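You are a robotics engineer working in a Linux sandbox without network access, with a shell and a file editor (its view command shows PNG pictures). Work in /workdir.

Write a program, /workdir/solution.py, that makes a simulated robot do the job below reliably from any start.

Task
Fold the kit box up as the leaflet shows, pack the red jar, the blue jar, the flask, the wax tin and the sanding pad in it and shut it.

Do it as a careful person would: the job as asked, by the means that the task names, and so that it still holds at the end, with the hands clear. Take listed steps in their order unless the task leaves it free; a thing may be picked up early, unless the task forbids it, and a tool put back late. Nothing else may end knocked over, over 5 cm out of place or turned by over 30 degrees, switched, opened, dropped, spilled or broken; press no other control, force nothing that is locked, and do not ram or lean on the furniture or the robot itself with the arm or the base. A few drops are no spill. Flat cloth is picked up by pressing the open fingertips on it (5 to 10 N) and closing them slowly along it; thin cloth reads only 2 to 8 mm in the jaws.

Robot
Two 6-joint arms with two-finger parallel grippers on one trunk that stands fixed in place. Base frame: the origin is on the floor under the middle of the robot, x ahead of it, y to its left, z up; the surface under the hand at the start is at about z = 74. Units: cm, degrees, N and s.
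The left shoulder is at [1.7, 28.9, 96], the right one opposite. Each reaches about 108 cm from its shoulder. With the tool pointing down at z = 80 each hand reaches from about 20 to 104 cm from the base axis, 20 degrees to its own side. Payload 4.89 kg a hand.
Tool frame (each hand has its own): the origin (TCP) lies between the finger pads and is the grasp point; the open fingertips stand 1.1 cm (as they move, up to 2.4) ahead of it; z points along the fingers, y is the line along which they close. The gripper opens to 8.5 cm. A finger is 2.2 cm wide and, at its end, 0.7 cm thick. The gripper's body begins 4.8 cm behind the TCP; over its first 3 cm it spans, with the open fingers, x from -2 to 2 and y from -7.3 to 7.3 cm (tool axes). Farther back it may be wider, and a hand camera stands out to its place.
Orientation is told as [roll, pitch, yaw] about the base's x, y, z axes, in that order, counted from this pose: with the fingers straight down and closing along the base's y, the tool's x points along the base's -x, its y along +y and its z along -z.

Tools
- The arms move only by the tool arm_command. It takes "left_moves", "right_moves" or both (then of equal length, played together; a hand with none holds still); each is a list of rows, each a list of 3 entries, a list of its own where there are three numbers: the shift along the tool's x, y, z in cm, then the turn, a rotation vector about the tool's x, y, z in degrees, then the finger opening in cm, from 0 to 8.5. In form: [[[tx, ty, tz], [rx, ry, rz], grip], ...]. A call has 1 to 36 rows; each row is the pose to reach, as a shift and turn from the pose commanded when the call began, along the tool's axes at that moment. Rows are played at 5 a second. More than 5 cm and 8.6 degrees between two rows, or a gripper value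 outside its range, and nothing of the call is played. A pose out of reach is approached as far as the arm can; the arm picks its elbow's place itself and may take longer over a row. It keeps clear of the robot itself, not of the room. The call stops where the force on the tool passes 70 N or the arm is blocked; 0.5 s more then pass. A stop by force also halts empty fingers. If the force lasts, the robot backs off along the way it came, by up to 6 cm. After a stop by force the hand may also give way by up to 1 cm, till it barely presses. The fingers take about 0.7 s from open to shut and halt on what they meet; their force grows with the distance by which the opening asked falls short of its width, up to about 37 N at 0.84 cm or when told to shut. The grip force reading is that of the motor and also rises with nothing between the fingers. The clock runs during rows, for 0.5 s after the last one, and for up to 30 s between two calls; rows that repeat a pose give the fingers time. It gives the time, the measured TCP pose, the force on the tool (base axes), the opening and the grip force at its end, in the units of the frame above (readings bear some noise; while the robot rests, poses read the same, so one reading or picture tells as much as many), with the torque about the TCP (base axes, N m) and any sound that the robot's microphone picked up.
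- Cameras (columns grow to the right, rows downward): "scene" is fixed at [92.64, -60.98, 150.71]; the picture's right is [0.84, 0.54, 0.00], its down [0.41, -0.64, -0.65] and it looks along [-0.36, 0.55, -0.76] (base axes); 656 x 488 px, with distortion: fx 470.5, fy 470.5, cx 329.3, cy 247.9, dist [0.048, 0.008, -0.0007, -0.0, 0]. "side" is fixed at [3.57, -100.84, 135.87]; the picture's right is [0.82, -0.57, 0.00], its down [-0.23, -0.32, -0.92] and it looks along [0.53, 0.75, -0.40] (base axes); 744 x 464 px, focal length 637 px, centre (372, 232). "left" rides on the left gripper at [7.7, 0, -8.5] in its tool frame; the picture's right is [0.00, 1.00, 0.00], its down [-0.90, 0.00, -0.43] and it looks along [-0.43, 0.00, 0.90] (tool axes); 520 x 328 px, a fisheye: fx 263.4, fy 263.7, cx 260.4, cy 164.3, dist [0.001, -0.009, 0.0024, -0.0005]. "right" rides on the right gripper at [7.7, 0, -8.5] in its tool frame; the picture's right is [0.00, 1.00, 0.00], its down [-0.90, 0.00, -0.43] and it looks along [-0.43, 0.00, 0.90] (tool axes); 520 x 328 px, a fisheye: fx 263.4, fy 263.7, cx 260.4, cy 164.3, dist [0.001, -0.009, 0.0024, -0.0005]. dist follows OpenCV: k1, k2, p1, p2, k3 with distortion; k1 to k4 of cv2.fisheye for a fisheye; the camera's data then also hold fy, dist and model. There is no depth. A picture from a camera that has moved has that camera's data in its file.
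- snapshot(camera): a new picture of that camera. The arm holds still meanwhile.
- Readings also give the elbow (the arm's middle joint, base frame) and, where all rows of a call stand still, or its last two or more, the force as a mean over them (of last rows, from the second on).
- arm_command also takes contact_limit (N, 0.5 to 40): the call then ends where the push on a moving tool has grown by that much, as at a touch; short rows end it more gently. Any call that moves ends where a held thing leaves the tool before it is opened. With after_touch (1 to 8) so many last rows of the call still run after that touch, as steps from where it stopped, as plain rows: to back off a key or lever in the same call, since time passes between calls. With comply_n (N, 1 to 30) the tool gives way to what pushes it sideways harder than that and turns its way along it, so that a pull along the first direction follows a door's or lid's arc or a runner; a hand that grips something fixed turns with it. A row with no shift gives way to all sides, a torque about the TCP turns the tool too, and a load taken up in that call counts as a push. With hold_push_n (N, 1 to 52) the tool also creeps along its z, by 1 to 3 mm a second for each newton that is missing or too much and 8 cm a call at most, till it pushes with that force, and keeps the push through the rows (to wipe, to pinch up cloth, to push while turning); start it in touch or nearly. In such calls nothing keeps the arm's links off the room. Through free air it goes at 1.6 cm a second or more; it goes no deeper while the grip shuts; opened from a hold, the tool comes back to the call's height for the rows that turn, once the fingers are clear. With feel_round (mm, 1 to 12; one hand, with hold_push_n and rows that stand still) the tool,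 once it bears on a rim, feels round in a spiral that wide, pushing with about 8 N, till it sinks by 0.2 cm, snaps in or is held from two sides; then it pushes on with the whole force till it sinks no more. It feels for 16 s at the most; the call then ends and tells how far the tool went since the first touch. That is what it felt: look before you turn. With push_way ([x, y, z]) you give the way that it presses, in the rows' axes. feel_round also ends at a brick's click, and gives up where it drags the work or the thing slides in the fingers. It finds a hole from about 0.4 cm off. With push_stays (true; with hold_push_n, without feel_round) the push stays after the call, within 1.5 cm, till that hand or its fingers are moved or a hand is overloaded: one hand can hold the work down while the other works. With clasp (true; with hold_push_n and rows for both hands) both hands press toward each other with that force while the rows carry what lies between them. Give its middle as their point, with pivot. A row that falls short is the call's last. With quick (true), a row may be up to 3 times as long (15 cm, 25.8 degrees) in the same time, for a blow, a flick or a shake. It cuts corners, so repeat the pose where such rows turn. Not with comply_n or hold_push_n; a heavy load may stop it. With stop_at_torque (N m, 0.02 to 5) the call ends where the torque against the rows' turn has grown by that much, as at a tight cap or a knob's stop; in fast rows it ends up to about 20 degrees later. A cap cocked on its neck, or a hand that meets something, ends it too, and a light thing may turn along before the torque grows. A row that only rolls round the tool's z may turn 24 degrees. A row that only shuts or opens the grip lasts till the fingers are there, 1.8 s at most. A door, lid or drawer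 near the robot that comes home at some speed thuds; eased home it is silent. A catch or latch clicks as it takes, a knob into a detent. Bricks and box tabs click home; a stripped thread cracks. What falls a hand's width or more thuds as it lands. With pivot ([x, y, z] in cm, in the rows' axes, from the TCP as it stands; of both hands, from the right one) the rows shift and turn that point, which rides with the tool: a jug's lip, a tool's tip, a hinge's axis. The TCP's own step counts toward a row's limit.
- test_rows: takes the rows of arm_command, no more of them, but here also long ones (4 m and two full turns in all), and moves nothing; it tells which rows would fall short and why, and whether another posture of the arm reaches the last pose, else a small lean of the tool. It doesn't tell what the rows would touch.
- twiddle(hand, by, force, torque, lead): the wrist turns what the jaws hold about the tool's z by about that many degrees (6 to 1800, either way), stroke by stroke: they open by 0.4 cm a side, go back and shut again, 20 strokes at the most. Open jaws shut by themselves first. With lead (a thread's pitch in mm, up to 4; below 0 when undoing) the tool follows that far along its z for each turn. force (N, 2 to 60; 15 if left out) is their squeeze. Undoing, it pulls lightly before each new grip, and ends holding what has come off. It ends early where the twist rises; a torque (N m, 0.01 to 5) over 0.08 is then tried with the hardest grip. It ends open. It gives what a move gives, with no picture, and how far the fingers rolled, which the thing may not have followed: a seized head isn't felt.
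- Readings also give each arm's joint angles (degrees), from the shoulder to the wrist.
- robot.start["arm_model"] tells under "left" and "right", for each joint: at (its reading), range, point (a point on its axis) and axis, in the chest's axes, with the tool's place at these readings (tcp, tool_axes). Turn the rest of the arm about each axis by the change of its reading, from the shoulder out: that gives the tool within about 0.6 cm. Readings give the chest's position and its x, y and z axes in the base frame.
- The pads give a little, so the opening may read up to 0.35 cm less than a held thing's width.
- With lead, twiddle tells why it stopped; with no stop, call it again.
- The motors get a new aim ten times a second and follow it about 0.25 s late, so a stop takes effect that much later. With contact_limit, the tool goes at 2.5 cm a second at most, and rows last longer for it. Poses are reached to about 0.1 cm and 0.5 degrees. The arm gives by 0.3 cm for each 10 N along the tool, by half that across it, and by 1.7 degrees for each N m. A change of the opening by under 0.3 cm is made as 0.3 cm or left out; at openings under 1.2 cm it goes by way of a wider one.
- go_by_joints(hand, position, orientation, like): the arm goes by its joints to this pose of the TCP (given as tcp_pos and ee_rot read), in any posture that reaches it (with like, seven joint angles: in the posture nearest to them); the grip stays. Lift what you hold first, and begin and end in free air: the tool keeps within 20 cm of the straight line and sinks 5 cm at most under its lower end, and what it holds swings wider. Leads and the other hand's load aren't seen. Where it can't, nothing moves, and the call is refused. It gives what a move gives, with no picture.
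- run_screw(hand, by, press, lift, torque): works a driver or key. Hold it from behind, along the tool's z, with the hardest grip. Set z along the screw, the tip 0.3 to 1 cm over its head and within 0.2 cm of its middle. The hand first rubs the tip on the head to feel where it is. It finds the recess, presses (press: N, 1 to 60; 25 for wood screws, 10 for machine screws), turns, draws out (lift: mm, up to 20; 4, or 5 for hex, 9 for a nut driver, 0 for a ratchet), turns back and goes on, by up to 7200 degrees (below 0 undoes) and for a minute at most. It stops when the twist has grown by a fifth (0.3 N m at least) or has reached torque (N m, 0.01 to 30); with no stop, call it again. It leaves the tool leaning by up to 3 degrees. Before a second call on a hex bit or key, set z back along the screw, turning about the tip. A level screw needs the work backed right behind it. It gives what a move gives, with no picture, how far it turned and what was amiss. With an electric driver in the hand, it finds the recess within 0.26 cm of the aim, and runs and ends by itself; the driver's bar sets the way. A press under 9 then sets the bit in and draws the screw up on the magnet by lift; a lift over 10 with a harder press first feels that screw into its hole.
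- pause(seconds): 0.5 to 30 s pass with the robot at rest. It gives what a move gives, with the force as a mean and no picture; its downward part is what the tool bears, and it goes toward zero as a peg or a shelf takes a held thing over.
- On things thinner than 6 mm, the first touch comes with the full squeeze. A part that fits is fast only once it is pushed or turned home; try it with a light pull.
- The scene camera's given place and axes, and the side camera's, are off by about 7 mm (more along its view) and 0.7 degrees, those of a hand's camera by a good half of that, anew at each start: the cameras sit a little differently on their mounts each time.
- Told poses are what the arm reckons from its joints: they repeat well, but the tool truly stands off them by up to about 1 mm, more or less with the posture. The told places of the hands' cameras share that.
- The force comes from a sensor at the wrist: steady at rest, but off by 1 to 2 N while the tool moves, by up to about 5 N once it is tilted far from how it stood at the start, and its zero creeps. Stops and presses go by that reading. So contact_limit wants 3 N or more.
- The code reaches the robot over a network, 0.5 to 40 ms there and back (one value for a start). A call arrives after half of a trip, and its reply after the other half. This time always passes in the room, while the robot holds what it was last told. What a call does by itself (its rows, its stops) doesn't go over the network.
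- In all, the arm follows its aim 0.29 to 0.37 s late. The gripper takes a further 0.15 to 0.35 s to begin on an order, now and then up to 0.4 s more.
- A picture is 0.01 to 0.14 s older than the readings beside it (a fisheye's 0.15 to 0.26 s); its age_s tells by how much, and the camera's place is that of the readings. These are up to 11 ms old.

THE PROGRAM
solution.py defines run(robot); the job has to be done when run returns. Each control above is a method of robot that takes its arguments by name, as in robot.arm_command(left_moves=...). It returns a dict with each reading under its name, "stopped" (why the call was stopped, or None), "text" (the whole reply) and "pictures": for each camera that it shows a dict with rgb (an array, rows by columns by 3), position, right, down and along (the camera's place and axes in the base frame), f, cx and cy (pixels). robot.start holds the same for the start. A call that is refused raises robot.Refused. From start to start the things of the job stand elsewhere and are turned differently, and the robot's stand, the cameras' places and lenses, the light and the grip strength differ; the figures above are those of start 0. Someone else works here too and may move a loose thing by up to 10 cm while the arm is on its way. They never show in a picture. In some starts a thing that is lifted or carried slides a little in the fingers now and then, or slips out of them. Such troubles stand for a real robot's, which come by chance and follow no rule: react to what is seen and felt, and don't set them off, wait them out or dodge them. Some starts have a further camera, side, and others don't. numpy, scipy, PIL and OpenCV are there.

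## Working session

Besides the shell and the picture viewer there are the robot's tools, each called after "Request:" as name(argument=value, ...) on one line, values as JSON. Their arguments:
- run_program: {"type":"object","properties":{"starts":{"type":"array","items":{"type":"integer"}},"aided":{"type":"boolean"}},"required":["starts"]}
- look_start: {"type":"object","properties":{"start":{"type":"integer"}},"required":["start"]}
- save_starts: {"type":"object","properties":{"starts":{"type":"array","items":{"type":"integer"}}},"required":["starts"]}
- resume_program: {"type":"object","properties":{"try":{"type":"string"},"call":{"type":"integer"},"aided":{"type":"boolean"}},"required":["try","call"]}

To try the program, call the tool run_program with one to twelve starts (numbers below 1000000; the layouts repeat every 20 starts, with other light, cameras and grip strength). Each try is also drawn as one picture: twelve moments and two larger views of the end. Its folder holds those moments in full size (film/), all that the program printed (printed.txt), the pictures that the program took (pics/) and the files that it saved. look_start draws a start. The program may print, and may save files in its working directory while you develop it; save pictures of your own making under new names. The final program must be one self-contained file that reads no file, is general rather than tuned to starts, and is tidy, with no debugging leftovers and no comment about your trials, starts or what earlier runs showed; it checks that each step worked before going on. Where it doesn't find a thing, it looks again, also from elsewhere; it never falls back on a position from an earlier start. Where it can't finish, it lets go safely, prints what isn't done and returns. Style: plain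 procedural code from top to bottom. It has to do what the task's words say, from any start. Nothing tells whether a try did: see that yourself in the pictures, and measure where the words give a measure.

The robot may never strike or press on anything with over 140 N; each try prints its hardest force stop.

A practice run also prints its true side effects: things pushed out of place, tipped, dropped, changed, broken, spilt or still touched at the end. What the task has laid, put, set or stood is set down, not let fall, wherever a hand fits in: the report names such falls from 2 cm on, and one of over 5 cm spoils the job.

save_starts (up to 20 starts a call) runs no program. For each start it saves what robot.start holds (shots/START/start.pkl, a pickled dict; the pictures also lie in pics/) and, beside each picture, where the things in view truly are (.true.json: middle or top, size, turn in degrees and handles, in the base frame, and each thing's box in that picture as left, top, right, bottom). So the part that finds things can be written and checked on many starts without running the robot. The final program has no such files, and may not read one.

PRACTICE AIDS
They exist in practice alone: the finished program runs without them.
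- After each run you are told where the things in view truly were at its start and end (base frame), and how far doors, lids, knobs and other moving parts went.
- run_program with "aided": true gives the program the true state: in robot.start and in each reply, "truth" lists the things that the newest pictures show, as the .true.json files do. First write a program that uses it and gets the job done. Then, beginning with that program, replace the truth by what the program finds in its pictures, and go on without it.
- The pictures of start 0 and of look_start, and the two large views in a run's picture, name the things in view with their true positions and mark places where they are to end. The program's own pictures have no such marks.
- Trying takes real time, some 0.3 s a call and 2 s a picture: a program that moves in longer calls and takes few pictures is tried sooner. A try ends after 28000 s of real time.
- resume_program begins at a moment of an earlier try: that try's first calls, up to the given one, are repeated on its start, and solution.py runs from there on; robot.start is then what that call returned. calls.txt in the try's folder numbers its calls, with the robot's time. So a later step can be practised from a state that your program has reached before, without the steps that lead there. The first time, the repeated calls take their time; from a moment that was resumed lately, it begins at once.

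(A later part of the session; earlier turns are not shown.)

```bash
cd /workdir && cat src/5_fold.py
```

```text
# ---------------------------------------------------------------- keeping track of the box

def search_box(pictures):
    """Looks for the box, folded as it is, up to 12 cm from where it was: card where it stands and wood round it."""
    card = on_panels(panel_frames(S['box'], S['fold']), SPREAD)
    steps = np.meshgrid(np.arange(-12, 12.1, 1.0), np.arange(-12, 12.1, 1.0), np.arange(-24, 25, 4.0))
    poses = S['box'] + np.reshape(steps, (3, -1)).T
    score = np.zeros(len(poses))
    for picture in pictures:
        eye = camera_of(picture)[0]
        hidden = np.zeros(MAP.shape[:2], bool)
        hidden[cells(eye + (card - eye) * ((eye[2] - TABLE) / np.maximum(eye[2] - card[:, 2:], 1)))] = True
        away = ndimage.distance_transform_edt(~ndimage.binary_closing(hidden, np.ones((4, 4)))) * CELL
        ring = MAP[(away > 0.6) & (away < 2.6)][::7]
        for points, sign in ((card[::19], -1), (np.c_[ring, np.full(len(ring), TABLE)], 1)):
            flat = placed(seen_from(points[:, :2], S['box']), poses)
            wood = sample(picture['woody'], project(picture, np.dstack([flat, np.broadcast_to(points[:, 2], flat.shape[:2])])))
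            score += sign * np.nan_to_num(wood, nan=0.4).mean(1)
    fits, folds = [], S['fold']
    guesses = [(pose, S['lies on']) for pose in [S['box'], *poses[np.argsort(-score)[:3]]]]
    if folds['back wall'] > 15 and folds['lid'] < 30:
        guesses += [(S['box'], panel) for panel in ('base', 'back wall') if panel != S['lies on']]
    for S['box'], S['lies on'] in guesses:
        S['fold'] = folds
        fits.append((fit_box(pictures), S['box'], S['fold'], S['lies on']))
    _, S['box'], S['fold'], S['lies on'] = max(fits, key=lambda fit: fit[0])


def measure(pictures, names):
    """Takes the box's place, and the angles of these folds, from pictures."""
    before = {key: S[key] for key in ('box', 'fold', 'lies on')}
    if fit_box(pictures) < 0.6:
        S.update(before)
        search_box(pictures)
    for name in names:
        find_fold(pictures, name)
    if fit_box(pictures, (5, 3, 3)) < 0.35:
        S.update(before)
        raise Trouble('the box is not to be seen where it was')


def look(places, *names):
    """Takes each given hand above the box, at its own y, and measures the box from there."""
    move({hand: [shifted(S[hand], Z * max(0, TABLE + 20 - tip_of(hand)[2])), overview(y)] for hand, y in places.items()})
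    pictures = photograph(*places)
    measure(pictures, names)
    return pictures


def pin(hand, newtons):
    """Pins the card to the bench. The arm's give drags sideways at first, which a second push takes out."""
    press(hand, newtons)
    press(hand, newtons, force(hand) * [1, 1, 0] / STIFFNESS)


def hold_down(hand, y, axes, newtons):
    move({hand: at_box([0, y, 12], axes)})
    lower(hand, at_box([0, y, 1.3], axes), 7)
    pin(hand, newtons)


def check_hold(hand, y):
    if np.linalg.norm(in_box(tip_of(hand))[:2] - [0, y]) > 1.5:
        raise Trouble('the box has moved')


# ---------------------------------------------------------------- raising a flat panel

def pad_poses(hinge, out, yaw, gap, lean=6):
    """Poses of the open hand by the place of its outer pad's tip: how far out from a hinge, and how high."""
    axes = posture(yaw, lean, out)
    outward = axes[:, 1] * np.sign(axes[:, 1] @ out)
    return lambda reach, height: at_box(hinge + out * reach + Z * height - outward * gap / 2, axes, gap)


def edge_point(length, angle, preload, overlap=1.25):
    """Where the pad's tip goes for a fold's angle: it lifts the edge by friction at first, later it pushes on the face."""
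    out, up = np.array([cos(angle), sin(angle)]), np.array([sin(angle), -cos(angle)])
    if angle > 90:
        return (length - overlap) * out + HALF * up + [0, HALF]
    inward = np.interp(angle, [30, 50, 80], [preload, 0.7 * preload, 0])
    below = np.interp(angle, [0, 50, 85], [0.1, 0.1, overlap])
    return length * out + HALF * up + [-inward, HALF - below]


def catch_edge(hand, pose, out, length, newtons):
    """Sets the pad on the bench beside a panel and pushes on its edge. Gives how far out of place the edge is, and the hand's give."""
    move({hand: pose(length + 0.9, 9)})
    free = force(hand)
    lower(hand, pose(length + 0.9, 0.6), 2.5)
    move({hand: pose(length + 0.8, -0.1)}, cm=0.5)
    zero, reach = force(hand), length - newtons / STIFFNESS
    while reach > length - 1.8:
        move({hand: pose(reach, -0.1)}, cm=0.5)
        push = (force(hand) - zero) @ box_way(out)
        if push > 0.8 * newtons:
            return reach + push / STIFFNESS - length, push / STIFFNESS, free
        reach -= (newtons - push) / 20
    return 0.0, 0.6, free


def lift_edge(hand, name, hinge, length, yaw, gap):
    """Breaks a fresh crease: the pad lifts the edge with a steady push toward the hinge. Gives the true hinge and the preload."""
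    out = HINGES[name][2]
    offset, preload, free = catch_edge(hand, pad_poses(hinge, out, yaw, gap), out, length, 15)
    for angle in (6, 14, 22, 30):
        move({hand: pad_poses(hinge + out * offset, out, yaw, gap)(*edge_point(length, angle, preload))}, cm=0.4)
        push = (force(hand) - free) @ box_way(out * cos(angle) + Z * sin(angle))
        trace(f'{name} {angle} {push:.1f} {preload:.2f} {offset:.2f}')
        preload = min(1.3, preload + max(0, 14 - push) / STIFFNESS * (push > 2))
    return hinge + out * (offset - max(0, preload - 0.7)), min(preload, 0.7)


def crease(hand, name, hinge, length, yaw, final, seconds, gap=5.0, overlap=1.25):
    """Folds a panel up to this angle, holds it there a while and lets it spring back."""
    out, start = HINGES[name][2], S['fold'][name]
    drawn = pad_poses(hinge, out, yaw, gap)
    if start < 38:
        start, (true_hinge, preload) = 30, lift_edge(hand, name, hinge, length, yaw, gap)
    else:
        start, true_hinge, preload = start - 20, hinge, 0.7
        outside = drawn(*edge_point(length, start, -0.4, overlap))
        move({hand: shifted(outside, 7 * Z)})
        lower(hand, outside, 3.5)
    pose = pad_poses(true_hinge, out, yaw, gap)
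    arc = np.linspace(start, final, int((final - start) * length / 30) + 2)[1:]
    move({hand: [pose(*edge_point(length, angle, preload, overlap)) for angle in arc]})
    rest(seconds)
    back = [drawn(*edge_point(length, angle, 0, overlap) + [0.3, 0.2]) for angle in np.linspace(final, 0.5 * final, 8)[1:]]
    move({hand: back + [shifted(back[-1], 4 * Z)]})
    S['fold'][name] = 0.55 * final


def repeat_till_folded(name, wanted, action, places, enough=None):
    """Works on a fold till it stays at the wanted angle; after three tries a smaller one may do."""
    for _ in range(3):
        if S['fold'][name] >= wanted:
            return
        action()
        look(places, name)
    if S['fold'][name] < (enough or wanted):
        raise Trouble(f'the {name} does not stay folded')


# ---------------------------------------------------------------- the sides and their ears

def finger_reach(direction, axes):
    """How far the shut fingers stand out from their middle in a direction."""
    along = np.abs(direction @ axes)
    return max(1.1 * along[0] + 0.7 * along[1], 0.7 * along[0] + 1.2 * along[1])


def fold_side(sx):
    """A side that goes right over bends its ears backward; on one that has slipped off the finger they are still flat."""
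    side, ears = END[sx] + 'side', [END[sx] + 'front ear', END[sx] + 'back ear']
    if S['fold'][side] < 65 and S['fold'][ears[0]] < -2:
        S['fold'].update(dict.fromkeys(ears, 0.0))
        look({LID_HAND: 10}, side)
    crease(LID_HAND, side, 9.65 * sx * X + 3.5 * Y, 5.55, -90, 160, 5)
    S['fold'].update(dict.fromkeys(ears, -26))


def fold_ear(hand, sx, sy, axes):
    """Sweeps an upright ear round its hinge with the shut fingers, well past the right angle."""
    hinge, out, inward = np.array([9.7 * sx, 7.82 * sy, 2.0]), Y * sy, -X * sx

    def pose(angle, height=0.0):
        face, along = out * sin(angle) - inward * cos(angle), out * cos(angle) + inward * sin(angle)
        return at_box(hinge + 3.9 * along + face * (HALF + finger_reach(face, axes)) + Z * height, axes)

    move({hand: pose(-52, 7)})
    lower(hand, pose(-52), 4.5)
    move({hand: [pose(angle) for angle in np.linspace(-35, 154, 17)]})
    rest(4)
    move({hand: [pose(angle) for angle in np.linspace(154, 65, 6)[1:]] + [pose(65, 7)]})
    S['fold'][END[sx] + ('back ear' if sy > 0 else 'front ear')] = 86


def square_side(sx):
    """Pushes a side upright again, so that its ears lie level."""
    def pose(x, z):
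        return at_box([sx * (x + 1.1), -3.5, z], posture(0))

    move({FRONT_HAND: pose(12.2, 9)})
    lower(FRONT_HAND, pose(12.2, 3.5), 3)
    move({FRONT_HAND: [pose(9.4, 3.5)] * 8 + [pose(12.2, 3.5), pose(12.2, 9)]}, cm=1.0)
    move({FRONT_HAND: at_box([0, -12, 12], posture(0))})
    S['fold'][END[sx] + 'side'] = 89


def raise_sides():
    """Both sides go up and the back ears are turned in, while the front hand holds the base."""
    hold_down(FRONT_HAND, -3, posture(0, 28, -Y), 43)
    view = {LID_HAND: 10}
    look(view)
    check_hold(FRONT_HAND, -3)
    for sx, end in END.items():
        if S['fold'][end + 'back ear'] < 20:
            repeat_till_folded(end + 'side', 83, lambda: fold_side(sx), view, 77)
    for sx, end in END.items():
        repeat_till_folded(end + 'back ear', 70, lambda: fold_ear(LID_HAND, sx, 1, posture(-90)), view)


# ---------------------------------------------------------------- the double front wall

LOCKED = {'front wall': 90, 'wall top': 93, 'inner wall': 86, **{end + part: 90 for end in END.values() for part in ('side', 'front ear')}}


def break_top_crease():
    """Curls the inner wall up by its edge, which leaves room for a finger under it. Tells whether the edge stayed on the pad."""
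    pose = pad_poses(-8.16 * Y, -Y, 0, 5.0)
    offset, preload, free = catch_edge(FRONT_HAND, pose, -Y, 11.35, 11)
    pose = pad_poses(-(8.16 + offset) * Y, -Y, 0, 5.0)
    path = []
    for wall, top, inner in ((1, 3, 3), (2, 7, 7), (3, 14, 13), (3, 26, 13), (3, 38, 12)):
        bend = 5.52 * np.array([cos(wall), sin(wall)]) + 0.67 * np.array([cos(wall + top), sin(wall + top)])
        path.append(pose(*bend + edge_point(5.15, wall + top + inner, preload)))
    move({FRONT_HAND: path}, cm=0.5)
    rest(2)
    held = np.linalg.norm(force(FRONT_HAND) - free) > 3
    trace(f'top crease {force(FRONT_HAND) - free} {offset:.2f}')
    move({FRONT_HAND: [pose(10.3, 3.2), pose(12.5, 2.5)]}, cm=0.7)
    return held


def raise_front():
    """Slides a finger under the inner wall and lifts the front wall upright with it."""
    for _ in range(2):
        if break_top_crease():
            break
    S['fold'].update({'wall top': 15, 'inner wall': 3})
    pose = pad_poses(-8.16 * Y, -Y, 0, 6.5, 40)
    move({FRONT_HAND: pose(13, 2.5)})
    move({FRONT_HAND: pose(12.6, 0.62)}, cm=1.0)
    if move({FRONT_HAND: pose(7.2, 0.62)}, cm=0.5, contact_limit=22):
        move({FRONT_HAND: pose(13, 1.0)}, cm=1.0)
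        return
    move({FRONT_HAND: [pose(*np.interp(angle, [5, 25, 55, 92], [7.0, 6.2, 5.2, 4.8]) * np.array([cos(angle), sin(angle)]) + HALF)
                       for angle in np.linspace(10, 92, 16)]})
    rest(3)
    move({FRONT_HAND: [pose(3.5, 3.4), pose(9, 3.4), pose(14, 6)]}, cm=1.0)
    S['fold']['front wall'] = 42


def roll_pose(wall, angle):
    """The open hand with one finger behind the front wall and the other on the inner wall, rolled by this angle."""
    def point(wall, angle):
        top = min(angle, 90)
        bend = np.array([0, 0.67 * sin(top), 5.52 + 0.67 * cos(top)])
        contact = bend + 3 * np.array([0, sin(angle), cos(angle)]) + HALF * np.array([0, -cos(angle), sin(angle)])
        return turn(X, 90 - wall) @ contact + [0, -8.16, HALF]

    lean = np.interp(angle, [70, 90, 180], [40, 25, 0])
    axes = posture(0, lean, -Y)
    gap = (point(90, max(angle, 70))[1] + 8.31) / cos(lean)
    return at_box(point(wall, angle) - axes[:, 1] * gap / 2, axes, gap)


def astride_front(gap, height, outside=0.0, lean=0.0):
    """The hand over the front wall, with its outer pad on that wall."""
    return at_box([0, -8.31 - outside + max(gap, 1.0) / 2, height], posture(0, lean, -Y), gap)


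def roll_front():
    """Pushes the front wall against the ears and rolls the inner wall down over them."""
    start = shifted(roll_pose(min(S['fold']['front wall'], 60) - 2, 10), box_way(-4 * Y))
    move({FRONT_HAND: [shifted(start, box_way([0, -3, 6])), start]})
    move({FRONT_HAND: [roll_pose(wall, angle) for wall, angle in ((50, 20), (55, 45), (65, 65), (78, 70), (90, 70))]}, cm=0.6)
    move({FRONT_HAND: [roll_pose(90, angle) for angle in (80, 90, 105, 120, 135, 150)]}, cm=0.3, deg=2)
    move({FRONT_HAND: astride_front(2.9, 1.1)}, cm=0.3, deg=2)


def pinch_walls():
    """Pinches the two walls together low down. The hand rolls outward meanwhile, so that the inner pad helps the tabs over the base."""
    move({FRONT_HAND: astride_front(2.9, 1.1, lean=-6)}, deg=3)
    for gap, lean in ((2.4, -5), (2.0, -3), (1.6, -1), (1.0, 1), (0, 3)):
        move({FRONT_HAND: [astride_front(gap, 1.0, lean=lean)] * 2})
    for _ in range(5):
        move({FRONT_HAND: [astride_front(0, 0.9)] * 2})
        width = reading(FRONT_HAND, 'finger_gap')
        trace('pinched', FRONT_HAND)
        if not 1.1 < width < 3.2:
            break
        move({FRONT_HAND: [astride_front(0, 0.9, lean=lean) for lean in (-7, 5, 5, 5)]}, deg=2)
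    move({FRONT_HAND: [(*S[FRONT_HAND][:2], max(4.0, width + 0.6))] * 3})
    lift(FRONT_HAND, 11)
    return width < 2.0


def press_tabs():
    """Presses on the double wall's top till both tabs have clicked into the base."""
    for x in (0, -5.3, 5.3):
        above = at_box([x, -7.6, 9], posture(0))
        move({FRONT_HAND: [above] * 3})
        if move({FRONT_HAND: shifted(above, -2.5 * Z)}, cm=1.0, contact_limit=8):
            return
        for newtons in (8, 28):
            move({FRONT_HAND: [S[FRONT_HAND]] * 7}, hold_push_n=newtons)
            trace(f'press {x} {newtons}', FRONT_HAND)
        move({FRONT_HAND: above}, cm=1.5)
        if S['clicks'] >= 2:
            return


def build_front():
    """The front ears are turned in and the front wall is rolled over them and locked, while the other hand holds the base."""
    hold_down(LID_HAND, 4, posture(0, 28, Y), 43)
    view = {FRONT_HAND: -10}
    look(view)
    check_hold(LID_HAND, 4)
    if S['fold']['front wall'] < 25:
        for sx, end in END.items():
            repeat_till_folded(end + 'front ear', 70, lambda: fold_ear(FRONT_HAND, sx, -1, posture(0)), view)
    for _ in range(4):
        if S['fold']['front wall'] < 80:
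            for sx in END:
                square_side(sx)
            look(view, 'near side', 'far side')
            repeat_till_folded('front wall', 25, raise_front, view)
            roll_front()
        else:
            lower(FRONT_HAND, astride_front(5.5, 1.6, 0.8), 8)
            move({FRONT_HAND: [astride_front(3.8, 1.4), astride_front(2.9, 1.1)]}, cm=0.3)
        if pinch_walls():
            S['fold'].update({'front wall': 89.5, 'wall top': 90, 'inner wall': 87})
            press_tabs()
        look(view, 'front wall')
        if S['fold']['front wall'] < 80:
            S['fold'].update({'wall top': 55, 'inner wall': 30})
        elif S['clicks'] >= 2:
            S['locked'] = LOCKED
            S['fold'].update(LOCKED)
            return
    raise Trouble('the tabs of the front wall do not click home')


# ---------------------------------------------------------------- the back wall and the lid

BACK_HINGE, LID_REACH = 8.16 * Y, 25.42


def polar(radius, angle):
    return radius * np.array([cos(angle), sin(angle)])


def lid_slope():
    """The angle at which the lid's end stands over the back wall's foot."""
    return S['fold']['back wall'] + 0.78 * S['fold']['lid']


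def curl_lid():
    """Lifts the flat lid by its end with a light push. It stays a little bent, which leaves room for a finger under it."""
    offset, preload, _ = catch_edge(LID_HAND, pad_poses(BACK_HINGE, Y, 0, 5.0), Y, LID_REACH, 9)
    pose = pad_poses(BACK_HINGE + offset * Y, Y, 0, 5.0)

    def curled(angle, inward):
        return pose(*polar(5.49, 0.08 * angle) + polar(15.31, angle) + polar(4.62, 1.2 * angle) - polar(inward, 0.8 * angle))

    move({LID_HAND: [curled(angle, preload) for angle in np.linspace(2, 46, 18)]}, cm=1.0)
    rest(3)
    move({LID_HAND: [curled(angle, 0) for angle in (40, 32, 24)] + [curled(22, -1.5), curled(32, -2.5)]}, cm=1.0)
    S['fold']['lid'] = 15


def swing_lid_up():
    """Lifts the lid's end on one finger, pinches it and swings it up, drawn taut so that it bends at the back wall's foot."""
    def pose(angle, gap, overlap, pull=0.0):
        lean = np.interp(angle, [12, 22, 99], [45, 56, 0])
        return pad_poses(BACK_HINGE, Y, 0, gap, lean)(*polar(LID_REACH + pull, angle) - polar(overlap, 90 - lean))

    start = lid_slope() - 3
    pinch = max(22, start + 6)
    move({LID_HAND: [shifted(pose(start, 6, 1.6, 2.2), 9 * Z), pose(start, 6, 1.6, 2.2)]}, cm=2.5)
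    rise = [pose(*values) for values in np.linspace([start, 6, 1.6], [pinch, 1.5, 2.8], 9)]
    move({LID_HAND: rise + [pose(pinch, 0, 2.8)] * 6}, cm=1.0, deg=3)
    move({LID_HAND: [pose(angle, 0, 2.8, 0.8) for angle in np.linspace(pinch, 99, 24)]})
    rest(2)
    move({LID_HAND: [pose(angle, 0, 2.8, 0.7) for angle in np.linspace(95, 38, 14)]})
    move({LID_HAND: [pose(38, gap, 2.2) for gap in (0, 1, 2, 3, 4, 5)] + [pose(33, 5, 2.2), pose(33, 5, 2.2, 4)]}, cm=1.5)
    S['fold'].update({'back wall': 31, 'lid': 10})


def raise_back():
    """The back wall is creased up, with the lid on it, while the front hand holds the base."""
    hold_down(FRONT_HAND, 3.2, posture(0, 25, -Y), 43)
    view = {LID_HAND: 24}
    look(view)
    check_hold(FRONT_HAND, 3.2)
    if lid_slope() < 8:
        repeat_till_folded('lid', 11, curl_lid, view, 8)
    repeat_till_folded('back wall', 21, swing_lid_up, view)
    let_off(FRONT_HAND, 10 * Z)


def rock_onto_lid():
    """Tilts the whole box back till its lid lies on the bench, and pins it there."""
    start = lid_slope() + 18 if S['lies on'] == 'base' else 40
    path = [at_box([0, *polar(7.7, angle) + [8.16, 0.3]], posture(90, 18, -Y)) for angle in np.linspace(start, 8, 8)]
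    move({FRONT_HAND: [shifted(path[0], 14 * Z), path[0]]}, cm=2.5)
    if move({FRONT_HAND: path}, cm=0.5, contact_limit=12):
        raise Trouble('the lid does not go down')
    S['lies on'] = 'lid'
    pin(FRONT_HAND, 43)


def rock_onto_base():
    """Takes the pinned lid over by its flap and swings it up, so that the box settles gently on its base."""
    def pose(angle, gap, out=1.6):
        axes = posture(0, min(angle + S['fold']['flap'] - 82, 15), -Y)
        return at_box(np.array([0, *polar(21, angle)]) + [0, 8.16, HALF] - out * axes[:, 2], axes, gap)

    move({LID_HAND: pose(0, 3.5, 8)})
    if move({LID_HAND: pose(0, 3.5)}, cm=1.0, contact_limit=10):
        raise Trouble('the fingers did not get round the flap')
    move({LID_HAND: [pose(0, 0)] * 3})
    let_off(FRONT_HAND, [0, 0.5, 21])
    move({FRONT_HAND: overview(-14)})
    end = lid_slope()
    move({LID_HAND: [pose(angle, 0) for angle in np.linspace(0, end, 12)[1:]]}, cm=1.0)
    move({LID_HAND: [pose(end, 5)] * 3 + [pose(end, 5, 7)]})
    S['lies on'] = 'base'


def fold_lid_edges():
    """The wings are folded square. The flap gets a weaker crease, so that it will bear on the front wall and keep the lid shut."""
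    rock_onto_lid()
    view = {LID_HAND: 28}
    look(view, 'back wall')
    check_hold(FRONT_HAND, 15.8)
    for sx, end in END.items():
        repeat_till_folded(end + 'wing', 84, lambda: crease(LID_HAND, end + 'wing', 9.22 * sx * X + 24 * Y, 4.65, -90, 168, 4,
                                                            overlap=1.9), view)
    repeat_till_folded('flap', 40, lambda: crease(LID_HAND, 'flap', 28.96 * Y, 4.6, 0, 110, 1, gap=4.0), view)
    rock_onto_base()
    look({LID_HAND: 24, FRONT_HAND: -14}, 'back wall')
    if S['lies on'] != 'base':
        raise Trouble('the box does not stand on its base')
```

```bash
cd /workdir && rm -rf src_055 && cp -r src src_055 && grep -c trace solution.py; md5sum solution.py
```

```text
0
f5a006cec65bca9b0b7dc060a5e16bab  solution.py
```

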